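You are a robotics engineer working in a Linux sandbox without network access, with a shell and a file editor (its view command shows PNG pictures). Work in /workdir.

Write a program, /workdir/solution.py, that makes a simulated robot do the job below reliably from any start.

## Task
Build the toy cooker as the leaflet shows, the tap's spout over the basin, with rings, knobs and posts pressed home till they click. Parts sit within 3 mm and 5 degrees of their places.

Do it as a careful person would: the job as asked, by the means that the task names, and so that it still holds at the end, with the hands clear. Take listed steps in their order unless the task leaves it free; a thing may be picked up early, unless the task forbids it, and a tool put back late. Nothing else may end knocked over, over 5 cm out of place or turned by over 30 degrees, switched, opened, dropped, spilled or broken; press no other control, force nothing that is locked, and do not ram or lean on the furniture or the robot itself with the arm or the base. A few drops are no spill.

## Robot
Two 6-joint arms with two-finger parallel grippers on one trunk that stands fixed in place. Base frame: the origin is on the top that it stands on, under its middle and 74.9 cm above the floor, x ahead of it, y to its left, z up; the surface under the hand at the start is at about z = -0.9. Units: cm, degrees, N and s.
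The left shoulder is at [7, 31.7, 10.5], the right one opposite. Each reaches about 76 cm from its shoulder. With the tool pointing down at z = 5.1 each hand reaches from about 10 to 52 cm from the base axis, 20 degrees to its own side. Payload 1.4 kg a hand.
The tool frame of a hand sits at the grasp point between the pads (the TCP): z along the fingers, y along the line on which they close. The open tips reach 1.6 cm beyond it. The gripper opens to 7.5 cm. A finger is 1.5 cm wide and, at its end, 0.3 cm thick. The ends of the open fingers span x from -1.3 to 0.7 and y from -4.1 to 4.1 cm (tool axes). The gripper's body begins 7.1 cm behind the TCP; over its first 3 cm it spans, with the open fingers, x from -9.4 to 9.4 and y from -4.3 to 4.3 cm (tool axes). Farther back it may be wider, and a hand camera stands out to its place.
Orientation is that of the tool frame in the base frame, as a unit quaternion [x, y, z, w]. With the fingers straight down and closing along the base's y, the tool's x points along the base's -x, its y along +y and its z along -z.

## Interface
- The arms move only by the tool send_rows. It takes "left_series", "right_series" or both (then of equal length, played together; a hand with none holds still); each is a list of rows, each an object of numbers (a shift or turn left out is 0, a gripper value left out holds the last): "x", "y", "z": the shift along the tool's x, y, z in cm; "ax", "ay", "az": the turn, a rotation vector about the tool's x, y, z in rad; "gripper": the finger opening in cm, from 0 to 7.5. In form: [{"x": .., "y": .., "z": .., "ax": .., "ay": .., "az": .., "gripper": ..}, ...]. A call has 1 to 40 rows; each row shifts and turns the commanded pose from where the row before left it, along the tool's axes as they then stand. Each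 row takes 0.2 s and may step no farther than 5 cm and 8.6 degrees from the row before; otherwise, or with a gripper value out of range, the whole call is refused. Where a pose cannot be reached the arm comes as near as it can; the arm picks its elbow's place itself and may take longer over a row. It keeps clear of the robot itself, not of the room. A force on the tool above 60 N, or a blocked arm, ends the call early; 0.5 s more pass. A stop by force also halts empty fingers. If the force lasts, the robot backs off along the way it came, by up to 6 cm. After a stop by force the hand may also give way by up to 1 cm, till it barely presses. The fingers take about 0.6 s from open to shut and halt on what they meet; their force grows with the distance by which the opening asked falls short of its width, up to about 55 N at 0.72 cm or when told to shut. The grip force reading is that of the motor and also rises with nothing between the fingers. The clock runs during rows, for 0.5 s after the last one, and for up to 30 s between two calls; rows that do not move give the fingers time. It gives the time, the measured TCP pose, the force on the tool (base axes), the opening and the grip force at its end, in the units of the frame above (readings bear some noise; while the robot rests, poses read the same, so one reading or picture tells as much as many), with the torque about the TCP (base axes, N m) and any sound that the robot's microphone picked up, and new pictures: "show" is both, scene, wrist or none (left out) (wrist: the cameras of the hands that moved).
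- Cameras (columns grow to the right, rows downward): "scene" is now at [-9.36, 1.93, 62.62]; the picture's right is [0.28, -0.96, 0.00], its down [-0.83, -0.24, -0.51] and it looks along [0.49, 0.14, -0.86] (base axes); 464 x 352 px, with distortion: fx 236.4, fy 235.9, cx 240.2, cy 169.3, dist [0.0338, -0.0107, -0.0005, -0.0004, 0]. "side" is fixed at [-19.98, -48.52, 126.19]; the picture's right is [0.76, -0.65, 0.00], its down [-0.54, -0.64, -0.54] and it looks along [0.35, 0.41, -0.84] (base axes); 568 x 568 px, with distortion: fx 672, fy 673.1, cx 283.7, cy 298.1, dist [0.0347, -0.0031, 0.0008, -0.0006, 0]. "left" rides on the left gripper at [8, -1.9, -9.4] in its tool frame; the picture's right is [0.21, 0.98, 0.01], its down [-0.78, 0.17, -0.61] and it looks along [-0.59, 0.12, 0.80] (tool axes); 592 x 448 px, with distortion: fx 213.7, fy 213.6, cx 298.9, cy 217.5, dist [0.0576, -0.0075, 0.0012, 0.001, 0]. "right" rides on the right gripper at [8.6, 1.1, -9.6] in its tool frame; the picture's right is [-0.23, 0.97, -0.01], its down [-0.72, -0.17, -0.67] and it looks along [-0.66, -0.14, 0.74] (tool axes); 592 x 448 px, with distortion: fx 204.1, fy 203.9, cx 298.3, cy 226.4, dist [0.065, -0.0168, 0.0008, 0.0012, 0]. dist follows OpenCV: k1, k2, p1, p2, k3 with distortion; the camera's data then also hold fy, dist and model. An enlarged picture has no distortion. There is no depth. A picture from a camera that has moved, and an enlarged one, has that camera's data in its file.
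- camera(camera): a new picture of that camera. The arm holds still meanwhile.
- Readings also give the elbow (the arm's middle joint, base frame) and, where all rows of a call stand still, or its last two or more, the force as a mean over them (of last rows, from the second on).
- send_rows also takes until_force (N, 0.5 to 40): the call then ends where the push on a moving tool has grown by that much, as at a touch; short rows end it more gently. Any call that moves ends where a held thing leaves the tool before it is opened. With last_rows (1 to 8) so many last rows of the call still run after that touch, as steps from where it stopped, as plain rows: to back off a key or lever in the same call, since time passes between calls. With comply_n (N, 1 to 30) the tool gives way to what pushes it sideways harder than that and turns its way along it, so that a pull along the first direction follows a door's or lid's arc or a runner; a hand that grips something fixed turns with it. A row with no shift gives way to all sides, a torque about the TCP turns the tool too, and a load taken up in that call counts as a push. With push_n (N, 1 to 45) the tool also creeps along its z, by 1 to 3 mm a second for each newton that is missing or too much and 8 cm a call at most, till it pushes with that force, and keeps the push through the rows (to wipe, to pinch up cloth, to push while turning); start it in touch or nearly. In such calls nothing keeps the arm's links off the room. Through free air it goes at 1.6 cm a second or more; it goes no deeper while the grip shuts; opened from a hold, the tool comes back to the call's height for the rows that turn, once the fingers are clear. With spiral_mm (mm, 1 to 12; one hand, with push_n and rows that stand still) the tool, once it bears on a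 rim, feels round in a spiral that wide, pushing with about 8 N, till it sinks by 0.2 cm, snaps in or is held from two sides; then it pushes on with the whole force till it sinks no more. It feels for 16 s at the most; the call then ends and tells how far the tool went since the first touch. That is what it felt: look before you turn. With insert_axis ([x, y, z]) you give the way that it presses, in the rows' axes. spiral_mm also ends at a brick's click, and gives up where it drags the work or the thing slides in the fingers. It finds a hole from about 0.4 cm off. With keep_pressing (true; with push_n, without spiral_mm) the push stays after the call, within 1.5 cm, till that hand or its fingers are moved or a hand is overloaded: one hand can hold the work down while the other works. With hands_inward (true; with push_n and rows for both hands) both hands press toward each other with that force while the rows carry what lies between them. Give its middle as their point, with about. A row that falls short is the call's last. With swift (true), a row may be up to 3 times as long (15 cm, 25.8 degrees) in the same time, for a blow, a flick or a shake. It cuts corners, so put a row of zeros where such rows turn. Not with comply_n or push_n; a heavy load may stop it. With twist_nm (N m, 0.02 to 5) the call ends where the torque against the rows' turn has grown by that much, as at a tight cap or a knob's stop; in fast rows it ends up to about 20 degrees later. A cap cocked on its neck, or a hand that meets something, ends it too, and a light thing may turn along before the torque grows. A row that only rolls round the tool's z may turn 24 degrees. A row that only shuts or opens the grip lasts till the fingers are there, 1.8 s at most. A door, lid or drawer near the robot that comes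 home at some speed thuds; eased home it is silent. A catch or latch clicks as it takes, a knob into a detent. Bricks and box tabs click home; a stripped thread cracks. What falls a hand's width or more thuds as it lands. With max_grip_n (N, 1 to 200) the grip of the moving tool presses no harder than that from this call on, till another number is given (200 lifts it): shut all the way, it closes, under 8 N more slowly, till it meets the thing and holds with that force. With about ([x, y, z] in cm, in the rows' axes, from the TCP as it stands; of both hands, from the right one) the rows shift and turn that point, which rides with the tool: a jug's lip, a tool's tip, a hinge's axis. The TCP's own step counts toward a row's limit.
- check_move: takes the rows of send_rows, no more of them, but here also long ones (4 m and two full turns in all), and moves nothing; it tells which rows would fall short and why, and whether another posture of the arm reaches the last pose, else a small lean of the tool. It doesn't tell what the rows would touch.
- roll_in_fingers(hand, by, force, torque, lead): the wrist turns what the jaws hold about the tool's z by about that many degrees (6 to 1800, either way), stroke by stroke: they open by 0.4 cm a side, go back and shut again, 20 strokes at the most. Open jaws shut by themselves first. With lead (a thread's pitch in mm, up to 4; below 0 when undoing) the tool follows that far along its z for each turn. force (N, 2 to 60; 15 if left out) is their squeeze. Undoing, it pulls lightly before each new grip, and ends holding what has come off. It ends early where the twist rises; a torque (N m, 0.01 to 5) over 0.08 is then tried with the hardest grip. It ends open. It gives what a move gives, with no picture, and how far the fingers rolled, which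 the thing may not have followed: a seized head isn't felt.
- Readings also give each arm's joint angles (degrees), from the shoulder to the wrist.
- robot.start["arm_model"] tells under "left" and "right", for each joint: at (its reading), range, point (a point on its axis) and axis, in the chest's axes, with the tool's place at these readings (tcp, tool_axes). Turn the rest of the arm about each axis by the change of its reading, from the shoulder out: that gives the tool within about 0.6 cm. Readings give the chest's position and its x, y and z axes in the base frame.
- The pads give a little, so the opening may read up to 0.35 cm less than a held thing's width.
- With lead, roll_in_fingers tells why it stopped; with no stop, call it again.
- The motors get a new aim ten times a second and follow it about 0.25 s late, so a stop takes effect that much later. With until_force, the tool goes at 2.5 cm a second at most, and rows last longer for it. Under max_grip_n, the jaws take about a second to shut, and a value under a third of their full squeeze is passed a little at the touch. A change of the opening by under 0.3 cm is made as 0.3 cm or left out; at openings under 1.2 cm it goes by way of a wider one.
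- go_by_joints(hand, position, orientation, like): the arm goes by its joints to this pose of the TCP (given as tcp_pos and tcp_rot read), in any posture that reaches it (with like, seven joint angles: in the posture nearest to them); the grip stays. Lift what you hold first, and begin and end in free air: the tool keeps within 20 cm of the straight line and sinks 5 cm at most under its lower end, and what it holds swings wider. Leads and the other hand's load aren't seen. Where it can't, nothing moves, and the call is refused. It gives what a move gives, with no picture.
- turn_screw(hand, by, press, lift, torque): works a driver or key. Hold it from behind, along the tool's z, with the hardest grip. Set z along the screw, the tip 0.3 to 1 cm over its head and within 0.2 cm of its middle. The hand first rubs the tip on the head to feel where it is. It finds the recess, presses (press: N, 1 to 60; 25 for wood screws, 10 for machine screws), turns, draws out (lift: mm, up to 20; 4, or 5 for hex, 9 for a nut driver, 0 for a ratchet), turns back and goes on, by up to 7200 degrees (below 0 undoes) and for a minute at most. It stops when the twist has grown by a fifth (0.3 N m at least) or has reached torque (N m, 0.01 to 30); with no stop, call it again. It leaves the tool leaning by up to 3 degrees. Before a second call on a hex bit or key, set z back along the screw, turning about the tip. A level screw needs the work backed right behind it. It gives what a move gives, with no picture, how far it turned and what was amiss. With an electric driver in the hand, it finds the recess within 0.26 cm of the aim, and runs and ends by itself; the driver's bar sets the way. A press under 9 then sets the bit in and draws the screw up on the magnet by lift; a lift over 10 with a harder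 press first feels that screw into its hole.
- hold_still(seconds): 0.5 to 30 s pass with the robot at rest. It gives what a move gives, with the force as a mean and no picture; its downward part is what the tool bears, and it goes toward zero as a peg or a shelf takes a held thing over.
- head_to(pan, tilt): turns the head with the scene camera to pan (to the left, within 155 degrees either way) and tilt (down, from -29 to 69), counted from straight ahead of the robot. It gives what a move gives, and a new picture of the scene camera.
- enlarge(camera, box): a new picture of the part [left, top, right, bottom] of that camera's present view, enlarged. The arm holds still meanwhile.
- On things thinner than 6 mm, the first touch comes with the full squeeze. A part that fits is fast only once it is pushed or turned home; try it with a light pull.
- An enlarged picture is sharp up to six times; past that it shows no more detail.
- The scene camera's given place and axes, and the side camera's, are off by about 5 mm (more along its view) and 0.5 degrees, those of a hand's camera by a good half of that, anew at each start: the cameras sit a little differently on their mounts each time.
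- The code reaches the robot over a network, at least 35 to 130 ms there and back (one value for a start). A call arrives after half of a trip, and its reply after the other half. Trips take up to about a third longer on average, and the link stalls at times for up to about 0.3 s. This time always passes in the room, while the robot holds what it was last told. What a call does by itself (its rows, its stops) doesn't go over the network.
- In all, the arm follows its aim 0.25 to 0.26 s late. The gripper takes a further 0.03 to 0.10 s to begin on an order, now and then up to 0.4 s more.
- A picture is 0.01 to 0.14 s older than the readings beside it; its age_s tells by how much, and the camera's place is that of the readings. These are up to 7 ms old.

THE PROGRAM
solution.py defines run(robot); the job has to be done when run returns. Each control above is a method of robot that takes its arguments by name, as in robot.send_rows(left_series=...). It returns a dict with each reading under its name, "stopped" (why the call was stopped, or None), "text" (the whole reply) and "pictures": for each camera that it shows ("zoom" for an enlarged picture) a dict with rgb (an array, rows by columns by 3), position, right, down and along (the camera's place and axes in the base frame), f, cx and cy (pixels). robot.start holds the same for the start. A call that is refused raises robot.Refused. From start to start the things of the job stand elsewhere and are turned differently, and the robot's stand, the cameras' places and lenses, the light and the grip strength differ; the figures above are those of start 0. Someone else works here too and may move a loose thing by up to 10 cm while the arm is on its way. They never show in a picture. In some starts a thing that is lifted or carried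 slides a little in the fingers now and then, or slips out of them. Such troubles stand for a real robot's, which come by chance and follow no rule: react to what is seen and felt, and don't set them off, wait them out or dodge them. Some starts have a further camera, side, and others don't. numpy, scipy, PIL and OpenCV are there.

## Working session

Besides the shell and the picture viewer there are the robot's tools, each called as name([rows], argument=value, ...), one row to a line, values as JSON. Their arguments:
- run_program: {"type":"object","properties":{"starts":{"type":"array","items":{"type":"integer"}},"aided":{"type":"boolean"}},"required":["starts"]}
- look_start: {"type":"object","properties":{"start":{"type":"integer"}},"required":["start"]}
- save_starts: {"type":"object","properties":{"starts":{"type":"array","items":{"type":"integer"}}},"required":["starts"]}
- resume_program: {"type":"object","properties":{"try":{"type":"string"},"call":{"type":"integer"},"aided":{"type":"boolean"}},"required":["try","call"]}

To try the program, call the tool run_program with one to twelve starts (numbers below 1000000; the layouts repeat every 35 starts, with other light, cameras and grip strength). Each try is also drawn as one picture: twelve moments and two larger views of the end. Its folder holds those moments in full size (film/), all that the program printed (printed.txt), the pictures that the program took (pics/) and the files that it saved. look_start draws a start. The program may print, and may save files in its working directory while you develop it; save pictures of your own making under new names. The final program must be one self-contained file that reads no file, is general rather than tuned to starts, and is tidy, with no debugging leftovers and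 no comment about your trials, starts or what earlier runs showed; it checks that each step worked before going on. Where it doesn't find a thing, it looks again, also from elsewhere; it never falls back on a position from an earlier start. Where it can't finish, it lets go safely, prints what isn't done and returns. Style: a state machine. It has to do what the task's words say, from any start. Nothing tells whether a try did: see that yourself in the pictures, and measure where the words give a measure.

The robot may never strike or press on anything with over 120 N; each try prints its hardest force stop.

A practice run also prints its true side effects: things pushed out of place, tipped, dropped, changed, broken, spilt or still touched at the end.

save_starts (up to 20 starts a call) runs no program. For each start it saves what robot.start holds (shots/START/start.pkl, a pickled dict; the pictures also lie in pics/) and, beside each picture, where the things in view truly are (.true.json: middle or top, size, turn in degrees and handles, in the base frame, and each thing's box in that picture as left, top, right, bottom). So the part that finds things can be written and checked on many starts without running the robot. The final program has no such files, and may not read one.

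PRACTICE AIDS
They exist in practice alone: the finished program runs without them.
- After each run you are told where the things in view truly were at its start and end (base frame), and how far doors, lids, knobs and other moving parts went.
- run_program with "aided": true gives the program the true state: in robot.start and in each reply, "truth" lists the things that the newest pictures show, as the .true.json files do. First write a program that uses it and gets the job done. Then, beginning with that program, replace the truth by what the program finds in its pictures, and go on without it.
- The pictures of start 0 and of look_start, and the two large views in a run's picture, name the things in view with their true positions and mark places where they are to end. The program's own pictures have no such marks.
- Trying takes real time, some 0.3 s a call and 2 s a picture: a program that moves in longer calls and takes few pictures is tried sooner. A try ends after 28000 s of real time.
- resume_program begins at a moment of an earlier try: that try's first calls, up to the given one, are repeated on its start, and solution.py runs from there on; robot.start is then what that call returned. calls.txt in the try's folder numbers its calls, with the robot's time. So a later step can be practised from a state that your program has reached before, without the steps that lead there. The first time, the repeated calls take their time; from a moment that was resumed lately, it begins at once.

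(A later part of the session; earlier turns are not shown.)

```bash
cd /workdir && cat src/c_vision.py
```

```text
# ---------------------------------------------------------------- pictures

class Lens:
    def __init__(self, data):
        self.focal = np.array([data["f"], data.get("fy", data["f"])])
        self.centre = np.array([data["cx"], data["cy"]]) - 0.5
        self.warp = np.array(data.get("dist", np.zeros(5)), float)
        self.size = np.array(data["rgb"].shape[1::-1])

    def project(self, points):
        """The pixels of points that are given in the camera's frame."""
        u = points[..., :2] / np.maximum(points[..., 2:], 0.3)
        if self.warp.any():
            k1, k2, p1, p2 = self.warp[:4]
            r2 = np.minimum(u[..., :1] ** 2 + u[..., 1:] ** 2, 3.5)
            u = u * (1 + r2 * (k1 + r2 * k2) + 2 * np.clip(u @ [[p2], [p1]], -0.01, 0.01)) + r2 * (p2, p1)
        return u * self.focal + self.centre

    def holds(self, pixels, border=3):
        return ((pixels > border) & (pixels < self.size - 1 - border)).all(-1)


def given_pose(data):
    u, _, v = np.linalg.svd(np.array([data["right"], data["down"], data["along"]]).T)
    pose = shift(*data["position"])
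    pose[:3, :3] = u @ v
    return pose


def hidden(points, eye, solids, slack=0.04):
    """Which points lie behind one of the convex solids."""
    out = np.zeros(len(points), bool)
    for planes in solids:
        height = points @ planes[:, :3].T + planes[:, 3] + slack
        climb = (eye - points) @ planes[:, :3].T + 1e-9
        share = -height / climb
        out |= np.where(climb < 0, share, 0).max(1).clip(0) < np.where(climb > 0, share, 1).min(1).clip(None, 1)
    return out


def behind_balls(points, centres, radii):
    """Which points, seen from the origin, lie behind one of the balls."""
    along = (unit(points) @ centres.T).clip(0, length(points)[:, None])
    return (length(unit(points)[:, None] * along[..., None] - centres) < radii).any(1)


def lookup(image, pixels):
    """The values at the nearest pixels; zero beyond the border."""
    columns, rows = np.moveaxis((pixels + 1.5).clip(0, np.add(image.shape[:-3:-1], -1)).astype(int), -1, 0)
    return image[..., rows, columns]


class Picture(Lens):
    """One picture; pose is that of its camera as far as it is known, and the robot's bulk is in the camera's frame."""

    def __init__(self, data, pose, hulls, balls):
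        super().__init__(data)
        self.rgb, self.pose, self.hulls, self.balls = data["rgb"], pose, hulls, balls
        self.given = given_pose(data)
        self.solids = [ConvexHull(hull).equations for hull in hulls]
        self.maps = {}

    def pixels(self, points):
        return self.project(carry(inverse(self.pose), points))

    def behind_robot(self, points):
        """Which points, given in the camera's frame, the robot hides."""
        return behind_balls(points, self.balls[:, :3], self.balls[:, 3]) | hidden(points, np.zeros(3), self.solids)

    def covered(self, things, grow=0.0):
        """Which pixels show the robot or one of the things."""
        out, view = np.zeros(self.size[::-1], np.uint8), inverse(self.pose)
        shapes = self.hulls + [carry(view @ thing.pose, middle + (half + grow) * CUBE)
                               for thing in things for middle, half in thing.kind.boxes]
        for centre, radius in zip(self.balls[:, :3], self.balls[:, 3]):
            shapes.append(centre + halo(centre) * (radius + grow))
        for corners in shapes:
            if corners[:, 2].min() > 1:
                cv2.fillConvexPoly(out, cv2.convexHull(np.round(self.project(corners)).astype(np.int32)), 1)
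        return out > 0

    def strange(self, things):
        """Which pixels show neither the table, nor the robot, nor one of the things, with a blank border for lookup."""
        mask = (self.colour("table")[1:-1, 1:-1] < 0.2) & ~self.covered(things, 0.9)
        return np.pad(cv2.morphologyEx(mask.astype(np.uint8), cv2.MORPH_OPEN, np.ones((5, 5))), 1)

    def colour(self, name):
        """How much each pixel has that colour, from 0 to 1, with a blank border for lookup."""
        if "table" not in self.maps:
            red, green, blue = np.log(cv2.GaussianBlur(self.rgb, (0, 0), 0.7) + np.float32(10)).transpose(2, 0, 1)
            a, b, v = red - green, blue - green, (red + green + blue) / 3
            greens = ((a < -0.07) & (b < -0.04) & (b > -0.5) & (v > 3.8))[::3, ::3]
            usual = [np.median(np.append(m[::3, ::3][greens], [typical] * 200))
                     for m, typical in ((a, -0.22), (b, -0.22), (v, 4.7))]
            da, db, dv = a - usual[0], b - usual[1], v - usual[2]
            table = ramp(np.hypot(da, db / 1.4), 0.12, 0.07) * ramp(dv, -0.85, -0.6) * ramp(dv, 0.5, 0.35)
            pale = ramp(a, 0.24, 0.14) * ramp(b, -0.36, -0.26) * ramp(b, 0.16, 0.08)
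            self.maps.update({key: np.pad(value.astype(np.float32), 1) for key, value in dict(
                table=table, red=ramp(a, 0.38, 0.62), blue=ramp(b - a, 0.25, 0.45) * ramp(b, 0.04, 0.16),
                wood=ramp(a, -0.03, 0.04) * ramp(a, 0.6, 0.45) * ramp(a - b, 0.12, 0.3),
                striped=np.maximum(ramp(a, 0.12, 0.4), 0.8 * ramp(dv, -0.5, -0.8)),
                grey=pale * ramp(da, 0.04, 0.12) * ramp(dv, -0.6, -0.3),
                metal=pale * np.maximum(ramp(da, 0.03, 0.12), ramp(abs(dv), 0.3, 0.6)),
                teal=ramp(a, -0.03, -0.1) * ramp(db - da, 0.04, 0.09) * ramp(dv, -0.25, -0.05)).items()})
        return self.maps[name]

    def edges(self, level):
        """The strength of edges across eight directions in the picture halved that many times."""
        if level not in self.maps:
            image = self.rgb.astype(np.float32)
            for _ in range(level):
                image = cv2.pyrDown(image)
            image = cv2.GaussianBlur(image, (0, 0), 1.1)
            dx, dy = (cv2.Sobel(image, cv2.CV_32F, *d) / (image.mean(2, keepdims=True) + 40) for d in ((1, 0), (0, 1)))
            xx, xy, yy = ((p * q).sum(2) for p, q in ((dx, dx), (dx, dy), (dy, dy)))
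            across = np.array([np.sqrt(abs(np.cos(a) ** 2 * xx + np.sin(2 * a) * xy + np.sin(a) ** 2 * yy))
                               for a in np.arange(8) * np.pi / 8], np.float32)
            sharp = np.maximum(across - np.roll(across, 4, 0), 0)
            self.maps[level] = np.pad(sharp / (sharp + 0.3), ((0, 0), (1, 1), (1, 1)))
        return self.maps[level]

    def seek(self, pixels, normals, reach):
        """How far the next edge lies along each normal, and how clear and square to it that is, from 0 to 1."""
        if "light" not in self.maps:
            self.maps["light"] = cv2.GaussianBlur((self.rgb / np.float32(255)) ** 2.2, (0, 0), 0.7)
        steps = np.arange(-int(reach.max()) - 2, int(reach.max()) + 3)
        lines = [(pixels + aside * normals[:, ::-1] * (1, -1))[:, None] + steps[:, None] * normals[:, None]
                 for aside in (-2, 0, 2)]
        lines = np.array([cv2.remap(self.maps["light"], line.astype(np.float32), None, cv2.INTER_CUBIC,
                                    borderMode=cv2.BORDER_REPLICATE) for line in lines]).clip(0)
        rises = lines[:, :, 2:] - lines[:, :, :-2]
        slope, shade = length(rises.mean(0)), lines.mean(0) ** 0.45
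        before, at, after = slope[:, :-2], slope[:, 1:-1], slope[:, 2:]
        skew = length(lines[0] - lines[2])[:, 2:-2] / (2 * at + 1e-6)
        contrast = length(shade[:, 3:-1] - shade[:, 1:-3]) / (shade[:, 2:-2].mean(2) + 0.16)
        contrast = np.minimum(contrast, 0.25) * ramp(skew, 0.65, 0.25)
        near = np.exp(-(steps[2:-2] / reach[:, None]) ** 2) * (abs(steps[2:-2]) <= reach[:, None])
        merit = np.where((at >= before) & (at > after), contrast * near, 0)
        best = np.arange(len(pixels)), merit.argmax(1)
        fine = (before - after)[best] / np.minimum(2 * (before - 2 * at + after)[best], -1e-9)
        return steps[2:-2][best[1]] + fine.clip(-0.5, 0.5), ramp(contrast[best], 0.025, 0.11) * (merit[best] > 0)


def halo(toward, count=12):
    """Unit vectors all round a line of sight."""
    first = unit(np.cross(toward, (0.13, 0.99, 0.01)))[..., None, :]
    angles = np.arange(count)[:, None] * 2 * np.pi / count
    return np.cos(angles) * first + np.sin(angles) * np.cross(unit(toward)[..., None, :], first)


def colour_match(picture, kind, seen, colours=None):
    """How well the colours on and round a part suit it at the poses seen[...] in the camera's frame."""
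    colours, middle = picture.colour(kind.colour) if colours is None else colours, carry(seen, kind.middle[None])
    inside = lookup(colours, picture.project(carry(seen, kind.skin))).mean(-1)
    around = middle + 1.1 * kind.radius * halo(middle[..., 0, :]) if kind.radius < 6 else carry(seen, kind.skirt)
    return inside - lookup(colours, picture.project(around)).sum(-1) / max(around.shape[-2], 1)


# ---------------------------------------------------------------- fitting outlines to pictures

class Play:
    """How things or cameras may be off together: the spreads of shifts along, and turns about, a frame's axes."""

    def __init__(self, members, frame, shifts, degrees):
        self.members, self.frame = members, frame
        self.spreads = np.r_[np.broadcast_to(shifts, 3), np.broadcast_to(degrees, 3) * DEG]


class Fit:
    """Moves things and cameras within their plays till the things' outlines lie on the edges in the pictures."""

    def __init__(self, pictures, things, plays, others=()):
        self.pictures, self.things, self.plays = pictures, things, plays
        self.others = things + [thing for thing in others if thing not in things]
        self.start = {member: member.pose for member in pictures + things + sum((p.members for p in plays), [])}
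        self.free = np.concatenate([play.spreads for play in plays]) > 0
        self.values = np.zeros(len(self.free))          # in units of the spreads
        self.knowledge, self.matches = None, {}

    def pose_of(self, member, values):
        pose = self.start[member]
        for i, play in list(enumerate(self.plays))[::-1]:
            if member in play.members:
                pose = play.frame @ twist(values[..., 6 * i:6 * i + 6] * play.spreads) @ inverse(play.frame) @ pose
        return np.broadcast_to(pose, values.shape[:-1] + (4, 4))

    def seen(self, picture, thing, values):
        return inverse(self.pose_of(picture, values)) @ self.pose_of(thing, values)

    def adopt(self, values):
        self.values = values
        for member in self.start:
            member.pose = np.array(self.pose_of(member, values))

    def undo(self):
        """Puts everything back, and gives the values that it had been fitted to."""
        values = self.values
        self.adopt(0 * values)
        return values

    def sights(self, things, most):
        """For each picture and thing, the points of its outline in view and the edge's normals in the picture."""
        for picture, thing in itertools.product(self.pictures, things):
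            seen = inverse(picture.pose) @ thing.pose
            points, directions = thing.kind.outline(inverse(seen)[:3, 3])
            there = carry(seen, points)
            pixels = picture.project(there)
            along = picture.project(carry(seen, points + 0.01 * directions)) - pixels
            keep = np.flatnonzero(picture.holds(pixels) & (there[:, 2] > 2)
                                  & (length(along) * there[:, 2] > 0.002 * picture.focal[0]))
            keep = keep[~picture.behind_robot(there[keep])]
            for other in self.others:
                view = inverse(other.pose) @ picture.pose
                if length(other.middle - thing.middle) < other.kind.radius + thing.kind.radius + 15:
                    keep = keep[~hidden(carry(view, there[keep]), view[:3, 3], other.kind.solids)]
            keep = keep[::len(keep) // most + 1]
            if len(keep) > 3:
                yield picture, thing, points[keep], unit(along[keep, ::-1] * (1, -1))

    def search(self, things, rounds=8, count=400):
        """Tries poses of things at random, ever closer round the best ones; cameras go by the fit's first thing."""
        leaders = things + self.pictures * (self.things[0] in things)
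        moved = np.repeat([play.members[0] in leaders for play in self.plays], 6)
        spread, mean = np.diag(1.0 * (self.free & moved)), self.values
        for i in range(rounds):
            self.adopt(mean)
            trials = mean + RANDOM.normal(size=(count * (2 if i == 0 else 1), len(mean))) @ spread
            scores = -(trials ** 2).sum(1) / 2
            sights = list(self.sights(things, 130))
            for picture, thing, points, normals in sights:
                seen = self.seen(picture, thing, trials)
                pixels = picture.project(carry(seen, points))
                scatter = np.median(length(pixels[:40] - pixels[:40].mean(0)))
                across = np.ptp(np.median(pixels[:40], 0), axis=0).max()
                level = int(np.clip(np.log2(min(scatter / 2.5, across / 14) + 1e-3), 0, 3))
                edges = picture.edges(level)
                ways = np.round(np.arctan2(normals[:, 1], normals[:, 0]) * 8 / np.pi).astype(int) % 8
                columns, rows = (pixels / 2 ** level + 1.5).clip(0, np.add(edges.shape[:0:-1], -1)).astype(int).T
                match = edges[ways[:, None], rows, columns].mean(0)
                match += 0.5 * colour_match(picture, thing.kind, seen)
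                scores += 90 * match * min(len(points) / 40, 1) / len(sights) ** 0.5
            best = trials[np.argsort(-scores)[:count // 16]]
            weights = np.linspace(1, 0.1, len(best))
            mean = weights @ best / weights.sum()
            variances, axes = np.linalg.eigh(0.85 * np.cov(best.T) + 0.15 * spread.T @ spread)
            spread = (axes * np.sqrt(variances.clip(0))).T
        self.adopt(mean)
        return self

    def polish(self, reach=0.25, rounds=6):
        """Draws each outline to the edges that lie within reach (cm) of it."""
        nudges = np.vstack([0 * self.values, 1e-3 * np.eye(len(self.values))])
        for i in range(rounds):
            if i % 3 == 0:
                sights = list(self.sights(self.things, 400))
            rows, misses, weights, owners = [np.zeros((0, len(self.values)))], [[]], [[]], []
            for picture, thing, points, normals in sights:
                there = carry(self.seen(picture, thing, self.values + nudges), points)
                pixels, per_cm = picture.project(there), picture.focal[0] / there[0, :, 2]
                offsets, clear = picture.seek(pixels[0], normals, np.clip(reach * 0.7 ** i * per_cm, 2, 14))
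                noise = np.hypot(0.6, 0.025 * per_cm)
                rows.append(((pixels[1:] - pixels[0]) * normals).sum(-1).T * 1e3 / noise[:, None])
                misses.append(offsets / noise)
                weights.append(clear)
                owners += [thing] * len(points)
            rows, misses, weights = np.vstack(rows), np.concatenate(misses), np.concatenate(weights)
            step = 0 * self.values
            for slack in np.array([3, 2, 1.3, 1]) * max(2 * 0.7 ** i, 0.8):
                trust = weights / (1 + ((misses - rows @ step) / slack) ** 2) ** 2
                self.knowledge = 0.4 * rows.T @ (trust[:, None] * rows)
                pull = 0.4 * rows.T @ (trust * misses) - self.values
                step = np.linalg.solve(self.knowledge + np.eye(len(step)), pull)
            self.adopt(self.values + step)
        met = weights * np.exp(-(misses - rows @ step) ** 2 / 2)
        self.matches = {thing: met[[owner is thing for owner in owners]] for thing in self.things}
        return self

    def quality(self, thing):
        """The share of a thing's outline in view that lies on edges; small where little of it shows."""
        return self.matches[thing].sum() / (len(self.matches[thing]) + 8) / thing.kind.contrast

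    def colour(self, thing):
        return max(colour_match(picture, thing.kind, inverse(picture.pose) @ thing.pose) for picture in self.pictures)

    def merit(self, thing):
        """The quality; for the tap, whose outline fits many things, less where more of its colour shows round it."""
        if thing.kind.name != "tap":
            return self.quality(thing)
        picture = self.pictures[0]
        rings = np.sqrt(np.linspace(0.01, 2, 40))[:, None, None] * halo(picture.pose[:3, 3] - thing.middle, 70)
        pixels = picture.pixels(thing.middle + thing.kind.radius * rings.reshape(-1, 3))
        pale = lookup(picture.colour("grey") * np.pad(~picture.covered(self.others[1:], 0.5), 1), pixels)
        own = pale @ lookup(np.pad(picture.covered([thing], 0.1), 1), pixels) / (pale.sum() + 1)
        return self.quality(thing) * (0.7 * ramp(own, 0.25, 0.6) + 0.3 * ramp(own, 0.78, 0.95))
```

```bash
cd /workdir && cat src/d_arm.py
```

```text
# ---------------------------------------------------------------- the head and the arms

class Camera:
    """What the head and the hands share; both tell the true pose of their camera from the one that is given."""

    def __init__(self, robot, room, name):
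        self.robot, self.room, self.name = robot, room, name
        self.lens = Lens(robot.start["pictures"][name])
        self.mount_error = np.zeros(6)
        self.slack = np.zeros(6)                        # where each joint lies in its backlash, from -1 to 1

    def develop(self, data):
        pose = self.true_pose(given_pose(data), self.slack)
        view = inverse(pose)
        hulls = [carry(view, np.add(middle, half * CUBE)) for middle, half in ROBOT_BOXES[:6]]
        balls = [np.c_[carry(view, MAST_BALLS[:, :3]), MAST_BALLS[:, 3]]]
        for arm in self.room.arms:
            centres, radii = arm.balls(arm.q[None], arm.opening)
            balls.append(np.c_[carry(view, centres[0]), radii + 0.3][-7 if arm is self else 0:])
            hulls += [carry(inverse(self.mount) if arm is self else view @ arm.tool, hull)
                      for hull in hand_hulls(arm.opening)]
        return Picture(data, pose, hulls, np.vstack(balls))

    def look(self):
        return self.develop(self.robot.camera(camera=self.name)["pictures"][self.name])

    def zoom(self, points, margin):
        """An enlarged picture of these points with a margin (cm) round them."""
        there = carry(inverse(self.pose), points)
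        there = there[there[:, 2] > min(2, there[:, 2].max() - 1)]
        pixels = self.lens.project(there[:, None] + margin * halo(there)).reshape(-1, 2).clip(0, self.lens.size)
        size = np.clip(np.ptp(pixels, axis=0), self.lens.size[0] / 7, self.lens.size)
        low = np.clip((pixels.min(0) + pixels.max(0) - size) / 2, 0, self.lens.size - size)
        reply = self.robot.enlarge(camera=self.name, box=[int(v) for v in (*low, *(low + size))])
        return self.develop(reply["pictures"]["zoom"])


class Head(Camera):
    def __init__(self, robot, room):
        super().__init__(robot, room, "scene")
        self.base, self.given = np.eye(4), given_pose(robot.start["pictures"]["scene"])

    @property
    def pose(self):
        return self.true_pose(self.given, self.slack)

    def true_pose(self, given, _slack):
        return self.base @ given @ twist(self.mount_error)

    def turn_to(self, pan, tilt):
        data = self.robot.head_to(pan=float(pan), tilt=float(tilt))["pictures"]["scene"]
        self.given = given_pose(data)
        return self.develop(data)

    def look_round(self, pans=(50, -50, 5)):
        return [self.turn_to(pan, 56) for pan in pans]

    @staticmethod
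    def angles_for(point, aside):
        """The pan and tilt, in degrees, that look past a point by that much."""
        x, y, z = point - NECK
        return (np.degrees([np.arctan2(y, x), np.arctan2(-z, np.hypot(x, y))]) + aside).clip((-150, 0), (150, 68))

    def zoom(self, points, margin):
        """Turns first if the points are out of view, or show better past the arms from another angle."""
        angles = self.angles_for(points.mean(0), grid((0, 15, -15, 30, -30, 45, -45, 60, -60), (0, 15)))
        poses = [self.pose, *shift(*NECK) @ turn(Z, angles[:, 0] * DEG) @ turn(Y, angles[:, 1] * DEG) @ NECK_TO_EYE]
        centres, radii = (np.concatenate(column, -2 + i) for i, column in
                          enumerate(zip(*[arm.balls(arm.q[None], arm.opening) for arm in self.room.arms])))
        shares = []
        for view in inverse(np.array(poses)):
            there = carry(view, points)
            shares.append((self.lens.holds(self.lens.project(there), 6 + 3 * margin)
                           & ~behind_balls(there, carry(view, centres[0]), radii + 1)).mean())
        if max(shares) > shares[0] + 0.1:
            self.turn_to(*angles[np.argmax(shares) - 1])
        return super().zoom(points, margin)


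class Arm(Camera):
    """An arm with its hand and camera. Poses and joint angles are the true ones unless called read or given."""

    def __init__(self, robot, room, side):
        super().__init__(robot, room, side)
        self.side = side
        self.load = self.grasp = self.grip = self.held_at = None        # what it holds, how, where, and at what opening
        self.base = self.given_base = shift(*ARM_BASES[side])
        self.offsets, self.sag, self.backlash, self.read_q = np.zeros(6), SAG, BACKLASH, np.zeros(6)
        self.read(robot.start)
        self.command = self.read_q                      # the posture of the commanded pose
        self.aim, self.lead = self.q, np.zeros(6)       # the posture wanted, and by how much the command leads it
        self.given_mount = inverse(tool_at(self.base, self.read_q)) @ given_pose(robot.start["pictures"][side])
        self.hand, self.clicks = hand_balls(self.given_mount[:3, 3]), 0

    # -- where it is

    def read(self, reply):
        pose = shift(*reply[self.side + "_tcp_pos"])
        pose[:3, :3] = Rotation.from_quat(reply[self.side + "_tcp_rot"]).as_matrix()
        read_q = joints_for(self.given_base, pose)
        self.slack = np.clip(self.slack - (read_q - self.read_q) / (self.backlash + 1e-6), -1, 1)
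        self.read_q, self.opening, self.reply = read_q, reply[self.side + "_grip_width"], reply

    def as_true(self, read_q, slack=0):
        return read_q + self.offsets + self.sag * own_weight(read_q) + self.backlash * slack

    def as_read(self, q):
        guess = 2 * q - self.as_true(q)
        return guess + q - self.as_true(guess)

    @property
    def q(self):
        return self.as_true(self.read_q, self.slack)

    @property
    def tool(self):
        return tool_at(self.base, self.q)

    @property
    def target(self):
        return tool_at(self.base, self.aim)

    @property
    def stowed(self):
        return abs(self.aim - STOWED).max() < 8 * DEG

    @property
    def force(self):
        return np.array(self.reply[self.side + "_contact_force"])

    @property
    def mount(self):
        return self.given_mount @ twist(self.mount_error)

    @property
    def pose(self):
        return self.tool @ self.mount

    def true_pose(self, given, slack):
        read_q = joints_for(self.given_base, given @ inverse(self.given_mount))
        return tool_at(self.base, self.as_true(read_q, slack)) @ self.mount

    def limits(self, margin=0.0):
        return JOINT_LOW + self.offsets + margin, JOINT_HIGH + self.offsets - margin

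    def open_hand(self, opening):
        """The centres of the hand's balls in the tool frame, for one or many openings."""
        return self.hand[:, :3] + np.multiply.outer(np.multiply.outer(opening / 2, self.hand[:, 4]), (0, 1, 0))

    def balls(self, q, opening, loaded=False):
        """Centres and radii of balls that cover the hand, what it holds, and the links, in postures q[n, 6]."""
        frames = links(self.base, q)
        groups = [(frames[-1], self.open_hand(opening), self.hand[:, 3])]
        if loaded and self.load:
            groups.append((frames[-1] @ self.grip, self.load.kind.balls[:, :3], self.load.kind.balls[:, 3]))
        groups += [(frames[link], balls[:, :3], balls[:, 3]) for link, balls in LINK_BALLS.items()]
        return (np.concatenate([carry(frame, centres) for frame, centres, _ in groups], 1),
                np.concatenate([radii for _, _, radii in groups]))

    def fits(self, kind):
        """Which grasps keep all of the hand but its pads clear of the part."""
        room = box_distance(carry(kind.grasps, self.open_hand(kind.widths + 1.6)), kind.boxes) - self.hand[:, 3]
        return (room > np.where(self.hand[:, 4] == 0, 0.6, 0.1)).all(1)

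    def way_up(self, tool, height):
        """Postures that lift the fingertips straight up from a pose; the hand tips where the wrist needs it."""
        way, tilt, (low, high) = [joints_for(self.base, tool)], 0.0, self.limits(1.5 * DEG)
        hinge = shift(*(tool @ shift(z=FINGER_TIP))[:3, 3]) @ turn(Z, way[0][0])
        for z in np.arange(0.5, height + 0.01, 0.5):
            tilts = tilt + np.array([0, 0.5, -0.5, 1, -1, 1.5, -1.5, 2, -2, 3, -3, 5, -5, 8, -8]) * DEG
            q = np.nan_to_num(joints_for(self.base, shift(z=z) @ hinge @ turn(Y, tilts) @ inverse(hinge) @ tool))
            good = np.flatnonzero(((q > low) & (q < high)).all(1) & (q[:, 2] > 25 * DEG))
            if len(good) == 0:
                break
            tilt = tilts[good[0]]
            way.append(q[good[0]])
        return np.array(way)

    # -- moving it

    def call(self, rows, **options):
        reply = self.robot.send_rows(**{self.side + "_series": rows}, **options)
        for arm in self.room.arms:
            arm.read(reply)
        self.clicks += any(word in str(self.reply.get("heard")) for word in ("snap", "click"))
        if self.load:
            self.load.pose = self.tool @ self.grip

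    def pick_up(self, thing, grasp, grip):
        self.load, self.grasp, self.grip, self.held_at, thing.place = thing, grasp, grip, self.opening, "hand"

    @property
    def has_lost_load(self):
        return self.load is not None and self.opening < max(self.held_at - 0.8, self.held_at / 2)

    def send(self, commands):
        """Takes the commanded pose through these read postures, one a row."""
        commands = np.vstack([self.command, commands])
        poses = tool_at(self.given_base, commands)
        self.call([dict(zip(("x", "y", "z", "ax", "ay", "az"), map(float, step)))
                   for step in untwist(inverse(poses[:-1]) @ poses[1:])])
        self.command = commands[-1]
        if self.reply["stopped"] or self.has_lost_load:
            passed = np.linspace(commands[:-1], commands[1:], 9).reshape(-1, 6)
            reset = "is now the measured" in self.reply["text"]
            self.command = self.read_q if reset else passed[length(passed - self.read_q).argmin()]
            self.aim, self.lead = self.as_true(self.command), np.zeros(6)
            raise Trouble(self.reply["stopped"] or f"the {self.load.kind.name} has slipped out of the fingers")
        short = re.search(r"short by ([\d.]+) cm and ([\d.]+)", self.reply["text"])
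        if short and float(short[1]) + float(short[2]) / 10 > 0.55:
            raise Trouble(f"the {self.side} arm has fallen short of its aim")

    def follow(self, way, pace, lead=None):
        """Moves the aim along a line of postures, easing in and out, by at most that pace (cm a row)."""
        if not np.isfinite(way).all():
            raise Trouble(f"out of the {self.side} arm's reach")
        leads = np.linspace(self.lead, self.lead if lead is None else lead, len(way) + 1)[1:]
        line = np.vstack([self.command, np.clip(self.as_read(way) + leads, JOINT_LOW, JOINT_HIGH)])
        poses = tool_at(self.given_base, line)
        distances, angles = gap(poses[:-1], poses[1:])
        gone = np.r_[0, np.cumsum(np.max([distances, 34 * angles, 28 * abs(np.diff(line, axis=0)).max(1)], 0) + 1e-6)]
        calls = int(gone[-1] / pace / 36) + 1
        count = int(min(gone[-1] / pace / calls + 4, 2 * gone[-1] / pace + 2))
        speeds = np.minimum(np.minimum(np.arange(count), np.arange(count)[::-1]) + 1, 4)
        for call in range(calls):
            along = gone[-1] * (call + np.cumsum(speeds) / speeds.sum()) / calls
            self.send(np.transpose([np.interp(along, gone, joint) for joint in line.T]))
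        self.aim, self.lead = way[-1], leads[-1]

    def swing(self, way):
        self.follow(way[1:], 2.6 if self.load else 4.0, np.zeros(6))

    def travel(self, q, margin=2.5):
        """Goes to a posture by a way that keeps clear of everything."""
        if not np.isfinite(q).all():
            raise Trouble(f"out of the {self.side} arm's reach")
        if abs(q - self.aim).max() > 0.5 * DEG:
            for way in self.room.path(self, q, margin):
                self.swing(way)

    def hover(self, tool, height=10.0):
        """Travels to a place above a pose where the hand is well clear of everything."""
        way = self.way_up(tool, height)
        room = self.room.clearances(self, np.nan_to_num(way), self.opening, loaded=True)[0]
        self.travel(way[(np.minimum(room, 3) - 0.01 * abs(np.arange(len(way)) - 3)).argmax()])

    def descend(self, tool):
        """Comes down on a pose from above."""
        self.follow(self.way_up(tool, self.target[2, 3] - tool[2, 3])[::-1], 1.0)

    def rise(self, height):
        self.follow(self.way_up(self.target, height), 1.5)

    def slide(self, tool, pace=1.0):
        """Takes the tool straight to a pose."""
        self.follow(joints_for(self.base, blend(self.target, tool, np.linspace(0, 1, 13)[1:])), pace)

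    def lean(self, lead, pace=1.0):
        """Changes by how much the command leads the aim."""
        self.follow(np.tile(self.aim, (12, 1)), pace, lead)

    def settle(self, within, tries):
        """Makes up for what the soft joints lag behind."""
        for _ in range(tries):
            distance, angle = gap(self.tool, self.target)
            if distance + 3 * angle > within:
                self.lean(np.clip(self.lead + self.aim - self.q, -4 * DEG, 4 * DEG))

    def stray(self):
        """The change of posture that would undo what the tool has turned and gone sideways from its aim."""
        return joints_for(self.base, shift(z=self.tool[2, 3] - self.target[2, 3]) @ self.target) - self.q

    def step_down(self, depth):
        self.follow(joints_for(self.base, shift(z=-depth) @ self.target)[None], 0.6, self.lead + 0.8 * self.stray())

    @property
    def held_up(self):
        """By how much something keeps the tool above its aim."""
        return self.tool[2, 3] - self.target[2, 3]

    def bear_down(self, point, most):
        """Leads the soft joints so that they press straight down at a point, harder and harder, till a click."""
        clicks = self.clicks
        for force in np.arange(most % 6 + 6, most + 1, 6):
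            more = np.clip(self.force + (0, 0, -force), (-3, -3, -9), 3) * (0.4, 0.4, 1)
            lead = self.lead + joint_torques(links(self.base, self.q), point, more) / STIFFNESS
            if self.clicks > clicks or length(self.as_read(self.aim) + lead - self.read_q) > 21 * DEG:
                break
            self.lean(lead, 0.6)
            note("  push", force, self.force, self.reply[self.side + "_moment"], self.clicks - clicks, "%.1f" % (length(lead) / DEG))  #D

    def haul(self, tools, lift):
        """Drags a heavy thing through these poses, bearing some of its weight (N); the joints' lag is made up for."""
        self.lean(self.lead + joint_torques(links(self.base, self.q), self.tool[:3, 3], (0, 0, lift)) / STIFFNESS, 0.6)
        for q in joints_for(self.base, tools):
            lead = self.lead + 0.7 * (self.aim - self.q)
            if length(q + lead - self.q) > 23 * DEG:
                break
            self.follow(np.linspace(self.aim, q, 4)[1:], 0.8, lead)
            note("  haul", untwist(inverse(self.target) @ self.tool) / np.repeat((1, DEG), 3), "%.1f" % (length(lead) / DEG), self.opening, self.force)  #D

    def relax(self):
        """Takes the place where the tool has got to as its aim, so that it pushes no more."""
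        for _ in range(2):
            self.follow(np.linspace(self.aim, self.q, 12), 1.5, np.zeros(6))

    def set_jaws(self, opening, force=200):
        self.call([{"gripper": float(np.clip(opening, 0, WIDEST))}, {"x": 0.0}], max_grip_n=force)

    def resync(self):
        """Makes sure, in free air, that the robot has the commanded pose where this program thinks it is."""
        pose = tool_at(self.given_base, self.command)
        self.read(self.robot.go_by_joints(hand=self.side, position=pose[:3, 3].tolist(),
                                          orientation=Rotation.from_matrix(pose[:3, :3]).as_quat().tolist(),
                                          like=list(self.reply[self.side + "_joint angles"])))
```

```bash
cd /workdir && cat src/e_plan.py
```

```text
# ---------------------------------------------------------------- room and planning

class Thing:
    """One object of the toy; place is "table", "rest", "socket", "hand", "home", or None if it is not known."""

    def __init__(self, kind, pose, place="table"):
        self.kind, self.pose, self.place = kind, pose, place
        self.clicked, self.origin = False, None         # origin is the spot from which it was last taken
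        self.showing = 0                                # how well the head has seen it at home
        self.shunned = Counter()                        # how often each arm and grasp has failed with it

    @property
    def corners(self):
        return carry(self.pose, self.kind.corners)

    @property
    def middle(self):
        return carry(self.pose, self.kind.middle[None])[0]


def set_down(group, pose):
    """Moves a group of things as one, so that the first has this pose."""
    change = pose @ inverse(group[0].pose)
    for thing in group:
        thing.pose = change @ thing.pose
    return group


def copy_at(group, pose):
    return set_down([Thing(thing.kind, thing.pose, thing.place) for thing in group], pose)


def box_distance(points, boxes):
    out = np.full(points.shape[:-1], np.inf)
    for middle, half in boxes:
        beyond = abs(points - middle) - half
        out = np.minimum(out, length(np.maximum(beyond, 0)) + np.minimum(beyond.max(-1), 0))
    return out


class Room:
    """Everything that an arm must keep clear of."""
    CORNER, CELLS = np.array([-40.0, -100.0, 0.0]), (135, 200, 40)      # the 1 cm grid of the fixed things
    FAR = 12.0

    def __init__(self):
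        self.table, self.arms, self.edges = -0.4, [], np.zeros((0, 3))
        self.things, self.missing = [], []              # the things whose places are known, and groups of the others
        self.set_clutter(np.zeros(self.CELLS[:2]))

    def other(self, arm):
        return self.arms[arm is self.arms[0]]

    def named(self, name):
        return [thing for thing in self.things if thing.kind.name == name]

    def at(self, *places):
        return [thing for thing in self.things if thing.place in places]

    @property
    def block(self):
        if not self.named("block"):
            raise Trouble("the block is not to be seen")
        return self.named("block")[0]

    def group(self, thing):
        """A thing on the table with the parts that stand in it."""
        return [thing] + self.at(*{"block": ("home", "socket"), "rest": ("rest",)}.get(thing.kind.name, ()))

    def lose(self, group):
        self.things = [thing for thing in self.things if thing not in group]
        self.missing.append(group)

    @staticmethod
    def lift_for(thing):
        """How far a part has to go straight up to come free."""
        return {"table": 2.0, "rest": 2.2, "socket": thing.kind.entry + 1}[thing.place]

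    def set_clutter(self, heights):
        """Takes the height of whatever else stands on each cell of the table."""
        self.heights = heights  #D
        free = np.arange(self.CELLS[2]) + 1 > heights[:, :, None]
        self.clutter = np.full(self.CELLS, self.FAR, np.float32)
        if not free.all():
            self.clutter[:] = np.minimum(ndimage.distance_transform_edt(free) - 0.5, self.FAR)

    def inset(self, points):
        """How far points lie inside the table's edges."""
        return np.min(-(points[..., :2] @ self.edges[:, :2].T + self.edges[:, 2]), -1, initial=99)

    def concealed(self, points, eyes):
        """Which points the robot's feet or one of the large things hide from the eyes."""
        out = hidden(points, eyes, [prism(np.array(middle), np.array(half)) for middle, half in ROBOT_BOXES[:6]])
        for thing in self.at("table", "rest", "home"):
            if thing.kind.radius > 6:
                view = inverse(thing.pose)
                out |= hidden(carry(view, points), carry(view, eyes), thing.kind.solids[:1])
        return out

    def distance(self, points, skip=()):
        out = np.minimum(points[..., 2] - self.table, self.FAR)
        cells = np.moveaxis(points - self.CORNER - (0, 0, self.table), -1, 0)
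        out = np.minimum(out, ndimage.map_coordinates(self.clutter, cells, order=1, mode="nearest"))
        for edge in self.edges[self.edges[:, 0] > 0.4]:                 # a wall may rise from any edge ahead
            out = np.minimum(out, -(points[..., :2] @ edge[:2] + edge[2]))
        for thing in self.things:
            if thing.place != "hand" and thing not in skip:
                near = length(points - thing.middle) < thing.kind.radius + self.FAR
                out[near] = np.minimum(out[near], box_distance(carry(inverse(thing.pose), points[near]),
                                                               thing.kind.boxes))
        return out

    def clearances(self, arm, q, opening, skip=(), loaded=False):
        """The room that an arm has in the postures q[n, 6] from things, the trunk, itself and the other arm."""
        centres, radii = arm.balls(q, opening, loaded)
        things = self.distance(centres, skip) - radii
        things[:, :4] += 0.45                                           # the fingertips work close to things
        trunk = np.full(things.shape, self.FAR)
        trunk[:, :-9] = box_distance(centres[:, :-9], ROBOT_BOXES[:4])
        close = length(centres[..., :2] - (-8, 0)) < 24
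        trunk[close] = np.minimum(trunk[close], box_distance(centres[close], ROBOT_BOXES[4:]))
        trunk = (trunk - radii).min(1)
        close = trunk < 6
        read = carry(tool_at(arm.given_base, q[close] - arm.offsets),
                     arm.open_hand(np.broadcast_to(opening, close.shape)[close]))
        guarded = np.minimum(box_distance(read, GUARDED_BOXES) - GUARD_ROOM, box_distance(read, ROBOT_BOXES[4:6]) - 0.7)
        trunk[close] = np.minimum(trunk[close], (guarded - arm.hand[:, 3]).min(1))
        own = length(centres[:, 8:-9:2, None] - centres[:, None, -4:]) - radii[8:-9:2, None] - radii[-4:] + 1
        wrist = centres[:, -11, :2] - arm.base[:2, 3]                   # must stay ahead of the first joint's axis
        ahead = wrist[:, 0] * np.cos(q[:, 0]) + wrist[:, 1] * np.sin(q[:, 0])
        other, apart = self.other(arm), np.full(things.shape, 2 * self.FAR)
        there, sizes = other.balls(other.q[None], other.opening, True)
        close = ((centres > there.min(1) - self.FAR) & (centres < there.max(1) + self.FAR)).all(2)
        apart[close] = (cdist(centres[close], there[0]) - sizes).min(1)
        return np.array([things.min(1), trunk, own.min((1, 2)), 4 * (ahead - 6), (apart - radii).min(1) - 3])

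    def clearance(self, arm, q, opening, skip=(), loaded=False):
        return self.clearances(arm, q, opening, skip, loaded).min(0)

    def path(self, arm, goal, margin=2.5):
        """Free lines of postures that lead from the arm's own to the goal, with the hand as low as may be."""
        ends = np.array([arm.aim, goal])
        room = self.clearances(arm, ends, arm.opening, loaded=True)[:, None] - 0.15
        tips = tool_at(arm.base, ends)[:, :3, 3]

        def free(q):
            away = length(tool_at(arm.base, q)[:, None, :3, 3] - tips)
            needed = np.minimum(margin, (room + 0.15 * away).min(2))
            return all((self.clearances(arm, q[i::3], arm.opening, loaded=True) >= needed[:, i::3]).all()
                       for i in range(3))

        def line(a, b):
            return np.linspace(a, b, int(abs(b - a).max() / (2 * DEG)) + 12)

        straight, (low, high) = tool_at(arm.base, line(*ends)), arm.limits(0.5 * DEG)
        shares = np.linspace(0, 1, len(straight))
        for hump in (0, 2, 4, 7, 10, 14, 19):
            heights = tips[0, 2] + shares * (tips[1, 2] - tips[0, 2]) + hump * (1 - (2 * shares - 1) ** 8)
            q = np.clip(joints_for(arm.base, shift(z=(heights - straight[:, 2, 3]).clip(0)) @ straight),
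                        np.minimum(low, ends.min(0)), np.maximum(high, ends.max(0)))
            if (abs(np.diff([ends[0], *q, goal], axis=0)) < 12 * DEG).all() and free(q):
                return [q]
        trees = [[[end]] for end in ends]                               # free ways that lead off from either end
        for attempt in range(800):
            tree, others, margin = trees[attempt % 2], trees[1 - attempt % 2], 0.999 * margin
            way = tree[RANDOM.integers(len(tree)) if attempt > 12 else 0]
            via = way[-1] + min(0.05 * attempt + 0.1, RANDOM.uniform(0, 0.7)) * (STOWED - way[-1]) * (0, 1, 1, 1, 0, 0)
            via += RANDOM.uniform(0, min(attempt / 30, 1.5)) * RANDOM.normal(0, (0.25, 0.2, 0.25, 0.3, 0.2, 0.4))
            way = way + [np.clip(via, low, high)]
            if free(line(*way[-2:])):
                tree.append(way)
                for onward in sorted(others, key=lambda onward: length(onward[-1] - way[-1]))[:2]:
                    if free(line(way[-1], onward[-1])):
                        way = (way + onward[::-1])[::1 - 2 * (attempt % 2)]
                        for i in range(len(way) - 2, 0, -1):
                            if free(line(way[i - 1], way[i + 1])):
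                                del way[i]
                        return [line(a, b) for a, b in zip(way, way[1:])]
        raise Trouble(f"no free way for the {arm.side} arm")


Spot = namedtuple("Spot", "pose place lift")
Move = namedtuple("Move", "arm grasp source target")
Table = namedtuple("Table", "spot costs poses")


def jaw_room(kind, grasp, taking):
    """The opening of the jaws before they take a part, or after they let it go."""
    return np.minimum(kind.widths[grasp] + (2.4 if taking else 1.0), WIDEST)


def seat(kind, block_pose, place):
    return Spot(block_pose @ shift(*np.array(place) * kind.scale), "home", kind.entry + 1.1)


def reach_costs(arm, q):
    """A cost for each posture that grows near the joints' ends and with a stretched arm; inf if it is out."""
    q, (low, high) = np.nan_to_num(q), arm.limits()
    spare = np.minimum(q - low, high - q).min(-1)
    costs = 1.5 * ramp(spare, 12 * DEG, 0) ** 2 + ramp(q[..., 2], 65 * DEG, 35 * DEG) + 0.12 * q[..., 5] ** 2
    return np.where((spare > 2.5 * DEG) & (q[..., 2] > 33 * DEG), costs + 0.3 * q[..., 4] ** 2, np.inf)


def allot(parts, goals, way):
    """Shares like parts out among their goals; gives the part for the first goal and its way (the cost first)."""
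    ways = {(part, i): way(part, goal) for part in parts for i, goal in enumerate(goals[:len(parts)])}
    order = min(itertools.permutations(parts),
                key=lambda order: sum(min(ways[part, i][0], 30 if i else 99) for i, part in enumerate(order)))
    return order[0], ways[order[0], 0]


class Planner:
    """Chooses arms and grasps, and places to put a part down between two grasps."""

    def __init__(self, room):
        self.room = room

    def posture_costs(self, arm, tools, opening, skip=()):
        """A cost for each tool pose that grows near the joints' ends and near obstacles; inf if it is out."""
        q = joints_for(arm.base, tools)
        costs = reach_costs(arm, q)
        ok = np.isfinite(costs)
        if ok.any():
            room = self.room.clearance(arm, q[ok], np.broadcast_to(opening, ok.shape)[ok], skip)
            costs[ok] += np.where(room > 0.35, 1.2 * ramp(room, 1.8, 0.6) + 3 * ramp(room, 0.65, 0.35), np.inf)
        return costs

    def table(self, thing, spot, taking):
        """For each arm and grasp the cost of working at a spot, and the twin of the spot's pose that gives it."""
        kind, costs, poses = thing.kind, [], []
        twins, grasps = spot.pose @ kind.twins, np.arange(len(kind.grasps))
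        tools = twins[:, None] @ kind.grasps
        low = shift(z=kind.drop * (spot.place == "home")) @ tools
        opening = np.broadcast_to(jaw_room(kind, grasps, taking), tools.shape[:2])
        for arm in self.room.arms:
            cost = np.where(arm.fits(kind) & (tools[..., 2, 2] < 0.1), 0.0, np.inf)
            for stage in (shift(z=spot.lift + 0.5) @ tools, low, low @ shift(z=-4), shift(z=spot.lift / 2) @ low):
                left = np.isfinite(cost)
                cost[left] = np.maximum(cost[left], self.posture_costs(arm, stage[left], opening[left], [thing]))
            cost += RANDOM.uniform(0, min(sum(thing.shunned.values()), 3), (len(twins), 1))
            costs.append(cost.min(0))
            poses.append(twins[cost.argmin(0)])
        return Table(spot, np.array(costs), np.array(poses))

    def best_move(self, thing, source, target):
        costs = source.costs + target.costs[:, thing.kind.settles] + thing.kind.costs
        for (arm, grasp), count in thing.shunned.items():
            costs[self.room.arms.index(arm), grasp] += 1.5 * count
        arm, grasp = np.unravel_index(costs.argmin(), costs.shape)
        return costs[arm, grasp], Move(self.room.arms[arm], grasp, source.poses[arm, grasp],
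                                       target.spot._replace(pose=target.poses[arm, grasp]))

    def table_spots(self, thing, count, keep_off=()):
        """Ways to put a part down on free places of the table that lie well within reach."""
        room, kind = self.room, thing.kind
        points = grid(np.arange(11, 56, 3), np.arange(-57, 66, 3), [room.table + 1.0])
        around = points[:, None] + grid(*[np.linspace(-1, 1, 7) * (kind.radius + 1.5)] * 2, [0])
        space = np.minimum(room.distance(around, [thing]), box_distance(around, ROBOT_BOXES))
        for other in keep_off:
            space = np.minimum(space, box_distance(carry(inverse(other.pose), around), other.kind.boxes) - 2)
        reach = np.array([length(points[:, :2] - base[:2]) for base in ARM_BASES.values()])
        costs = (abs(reach - 32).max(0) / 12 + ramp(reach.min(0), 26, 16) * 4 + length(points - thing.middle) / 25
                 - room.distance(points + (0, 0, 6), [thing]))
        costs[(space.min(1) < 0.95) | (room.inset(points) < kind.radius + 6)] = np.inf
        spots = []
        for _ in range(count):
            if np.isfinite(costs).any():
                point = points[costs.argmin()]
                costs[length(points - point) < 11] = np.inf
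                for lie in kind.lies:
                    if kind.round or lie[2, :3] @ thing.pose[2, :3] > 0.9 or (kind.name, thing.place) == ("tap", "hand"):
                        yaws = [0] if kind.round and abs(lie[2, 2]) > 0.9 else np.arange(0, 360, 30) * DEG
                        spots += [Spot(shift(*point[:2], room.table) @ turn(Z, yaw) @ lie, "table", 2.0)
                                  for yaw in yaws[:len(yaws) // (1 if kind.round else len(kind.twins))]]
        return spots

    def taking(self, thing):
        if thing.place == "hand":
            costs = np.full((2, len(thing.kind.grasps)), np.inf)
            for arm, row in zip(self.room.arms, costs):
                if arm.load is thing:
                    row[arm.grasp] = 0
            return Table(None, costs, np.tile(thing.pose, costs.shape + (1, 1)))
        return self.table(thing, Spot(thing.pose, thing.place, self.room.lift_for(thing)), True)

    def route(self, thing, goal):
        """The cost and the first move of the best way to bring a part to its goal; the cost is inf without one.

        On the way the part may be put down on the table, and the tap in its socket turned the wrong way.
        """
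        start, end = self.taking(thing), self.table(thing, goal, False)
        best = self.best_move(thing, start, end)
        if best[0] > 7 and thing.place != "rest" and np.isfinite(start.costs).any() and np.isfinite(end.costs).any():
            lying = [self.table(thing, spot, True) for spot in self.table_spots(thing, 6 * (thing.place == "table"))]
            halts = [self.table(thing, goal._replace(pose=goal.pose @ turn(Z, angle * DEG), place="socket"), False)
                     for angle in (90, 180, 270) if thing.kind.name == "tap"]
            halts = [halt for halt in halts if max(gap(halt.spot.pose, thing.pose)) > 0.7]
            onward = [(0, end)] + [(self.best_move(thing, halt, end)[0] + 3, halt) for halt in halts]
            for table in lying + halts:
                cost, move = self.best_move(thing, start, table)
                cost += 3 + min(more + self.best_move(thing, table, to)[0] for more, to in onward)
                if cost < best[0]:
                    best = cost, move
        return best

    def way_aside(self, thing, keep_off):
        """The cost and the move that put a part down clear of other things."""
        start = self.taking(thing)
        return min((self.best_move(thing, start, self.table(thing, spot, True))
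                    for spot in self.table_spots(thing, 5, keep_off)), key=lambda way: way[0], default=(np.inf, None))

    def pressing(self, arm, thing):
        """The pose in which shut fingers best touch the top of a part, a wide one at its high side; or None."""
        x, _, z = thing.kind.corners.max(0)
        slope = thing.pose[2, :2] * (1, thing.kind.round)
        off_middle = x > 2 and (length(slope) * x > 0.12 or thing.kind.name == "basin")
        top = shift(*(thing.pose @ shift(*0.87 * x * off_middle * unit(slope), z))[:3, 3])
        swings, tilts = grid(np.arange(0, 360, 15), np.arange(0, 51, 10)).T * DEG
        tools = top @ turn(Z, swings) @ turn(Y, -tilts) @ POINTING_DOWN @ shift(-0.6 * (tilts > 0), 0, -FINGER_TIP)
        costs = 2 * tilts + np.maximum(*[self.posture_costs(arm, shift(z=z) @ tools, 0.0, [thing]) for z in (2, -0.5)])
        return tools[costs.argmin()] if np.isfinite(costs).any() else None

    def lookouts(self, arm, points, reach, count):
        """Postures well clear of everything, the places of the hand's camera in them, and which points it sees."""
        q = RANDOM.uniform(*arm.limits(6 * DEG), (count, 6))
        toward = points[RANDOM.integers(len(points), size=count)] - ARM_BASES[arm.side]
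        q[:, 0] = np.arctan2(toward[:, 1], toward[:, 0]) + RANDOM.uniform(-0.9, 0.9, count)
        q[:, 1:3] = RANDOM.uniform((-25 * DEG, 45 * DEG), (65 * DEG, 150 * DEG), (count, 2))
        q[:, 4] *= 0.6
        tools = tool_at(arm.base, q)
        q = q[(tools[:, 2, 2] < -0.35) & (tools[:, 2, 3] > 9) & (abs(q[:, 0]) < 110 * DEG)]
        eyes = tool_at(arm.base, q) @ arm.mount
        there, away = carry(inverse(eyes), points), eyes[:, None, :3, 3] - points
        seen = (arm.lens.holds(arm.lens.project(there), 15) & (there[..., 1] < 0.15 * there[..., 2])
                & (length(away) < reach) & (away[..., 2] > 0.38 * length(away)))
        keep = np.argsort(-seen.sum(1))[:1500]
        keep = keep[self.room.clearance(arm, q[keep], WIDEST) > 6]
        q, eyes, seen = q[keep], eyes[keep, :3, 3], seen[keep]
        rows, columns = seen.nonzero()
        seen[rows, columns] = ~self.room.concealed(points[columns], eyes[rows])
        return q, eyes, seen

    # -- where the block should stand

    def open_step(self, steps):
        """The loose parts and the free seats of the kind that the first of these steps is about."""
        loose = [thing for thing in self.room.named(steps[0][0]) if thing.place != "home"]
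        return loose, [seat(loose[0].kind, self.room.block.pose, place) for name, place in steps
                       if loose and name == steps[0][0]]

    def rough_route(self, thing, goal):
        """A quick guess at the cost of a route."""
        start, end = self.taking(thing), self.table(thing, goal, False)
        relayed = np.inf if thing.place == "rest" else (end.costs + thing.kind.costs).min() + start.costs.min() + 3
        return min(self.best_move(thing, start, end)[0], relayed), end

    def building_cost(self, block, pose, steps, aside=()):
        """How hard the remaining steps would be with the block at this pose; 30 counts for one out of reach."""
        before = [(thing, thing.pose, thing.place) for thing in self.room.things]
        total, block.pose = 0, pose
        for i, (name, _) in enumerate(steps):
            loose, goals = self.open_step(steps[i:])
            if loose:
                thing, (cost, end) = allot(loose, goals, self.rough_route)
                cost = (end.costs + thing.kind.costs).min() + 3 if thing in aside else cost
                total += min(cost * (2 if name in ("post", "board", "plank") else 1), 30)
                thing.pose, thing.place = goals[0].pose, "home"
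        for thing, old_pose, old_place in before:
            thing.pose, thing.place = old_pose, old_place
        return total

    def rough_costs(self, poses, steps):
        """A quick guess of building_cost for many poses, from the reach for the high parts alone."""
        total = np.zeros(len(poses))
        for name, place in steps:
            for thing in [t for t in self.room.things if t.kind.name == name and t.place == "rest"][:1]:
                kind, start, best = thing.kind, self.taking(thing), np.full(len(poses), 15.0)
                goal = seat(kind, np.eye(4), place)
                for arm, costs in zip(self.room.arms, start.costs + kind.costs):
                    easy = np.argsort(costs)[:min(40, np.isfinite(costs).sum())]
                    tools = (shift(z=goal.lift + 0.5) @ goal.pose @ kind.twins)[:, None] @ kind.grasps[easy]
                    cost = costs[easy] + reach_costs(arm, joints_for(arm.base, poses[:, None, None] @ tools))
                    best = np.minimum(best, cost.min((1, 2), initial=np.inf))
                total += 2 * best
        return total

    def drag(self, block, pose):
        """The cost, arm and grasp to slide the block to a pose, and the loose parts that lie in its way."""
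        room, kind = self.room, block.kind
        way = blend(block.pose, pose, np.linspace(0, 1, 7))
        light = [t for t in room.things if t.place == "table" and t.kind.entry]
        rim = carry(way, kind.points[kind.points[:, 2] == 0][:120:2] - (0, 0, 3))
        space = np.minimum(room.distance(rim, light + [block]), box_distance(rim, ROBOT_BOXES)).min(1)
        if (space < np.minimum(2.3, space[0] - 0.2 + 0.5 * np.arange(7))).any() or room.inset(rim).min() < 2:
            return np.inf, None, None, []
        aside = []
        for thing in light:
            space = box_distance(carry(inverse(way) @ thing.pose, thing.kind.balls[:, :3]), kind.boxes[:1]).min(1)
            if (space < np.minimum(3.5, space[0] - 0.2 + 0.5 * np.arange(7))).any():
                aside.append(thing)
        if not all(np.isfinite(self.taking(thing).costs).any() for thing in aside):
            return np.inf, None, None, []
        tools = np.concatenate([way[::2], shift(z=4) @ way[::6]])[:, None] @ kind.grasps
        costs = np.array([self.posture_costs(arm, tools, WIDEST, [block] + aside).max(0) + kind.costs
                          for arm in room.arms])
        arm, grasp = np.unravel_index(costs.argmin(), costs.shape)
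        return costs.min() + 3 * len(aside), room.arms[arm], grasp, aside

    def better_stand(self, block, steps):
        """A pose to which it pays to slide the block, or None if it stands well enough."""
        now = self.building_cost(block, block.pose, steps)
        moves = grid(np.arange(-16, 13, 4), np.arange(-16, 17, 4), np.arange(-75, 76, 15))
        poses = shift(moves[:, 0], moves[:, 1]) @ block.pose @ turn(Z, moves[:, 2] * DEG)
        effort = 6 + 0.25 * length(moves[:, :2]) + 0.05 * abs(moves[:, 2])
        best, tried = (now, None), 0
        if now > 42:
            order = effort + self.rough_costs(poses, steps)
            for i in np.argsort(order):
                if tried < (5 if best[0] < 60 else 16) and np.isfinite(order[i]):
                    cost, _, _, aside = self.drag(block, poses[i])
                    if np.isfinite(cost):
                        tried += 1
                        order[length((moves - moves[i]) / (4, 4, 15)) < 1.8] = np.inf
                        cost += effort[i] + self.building_cost(block, poses[i], steps, aside)
                        if cost < best[0]:
                            best = cost, poses[i]
        return best[1]
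```

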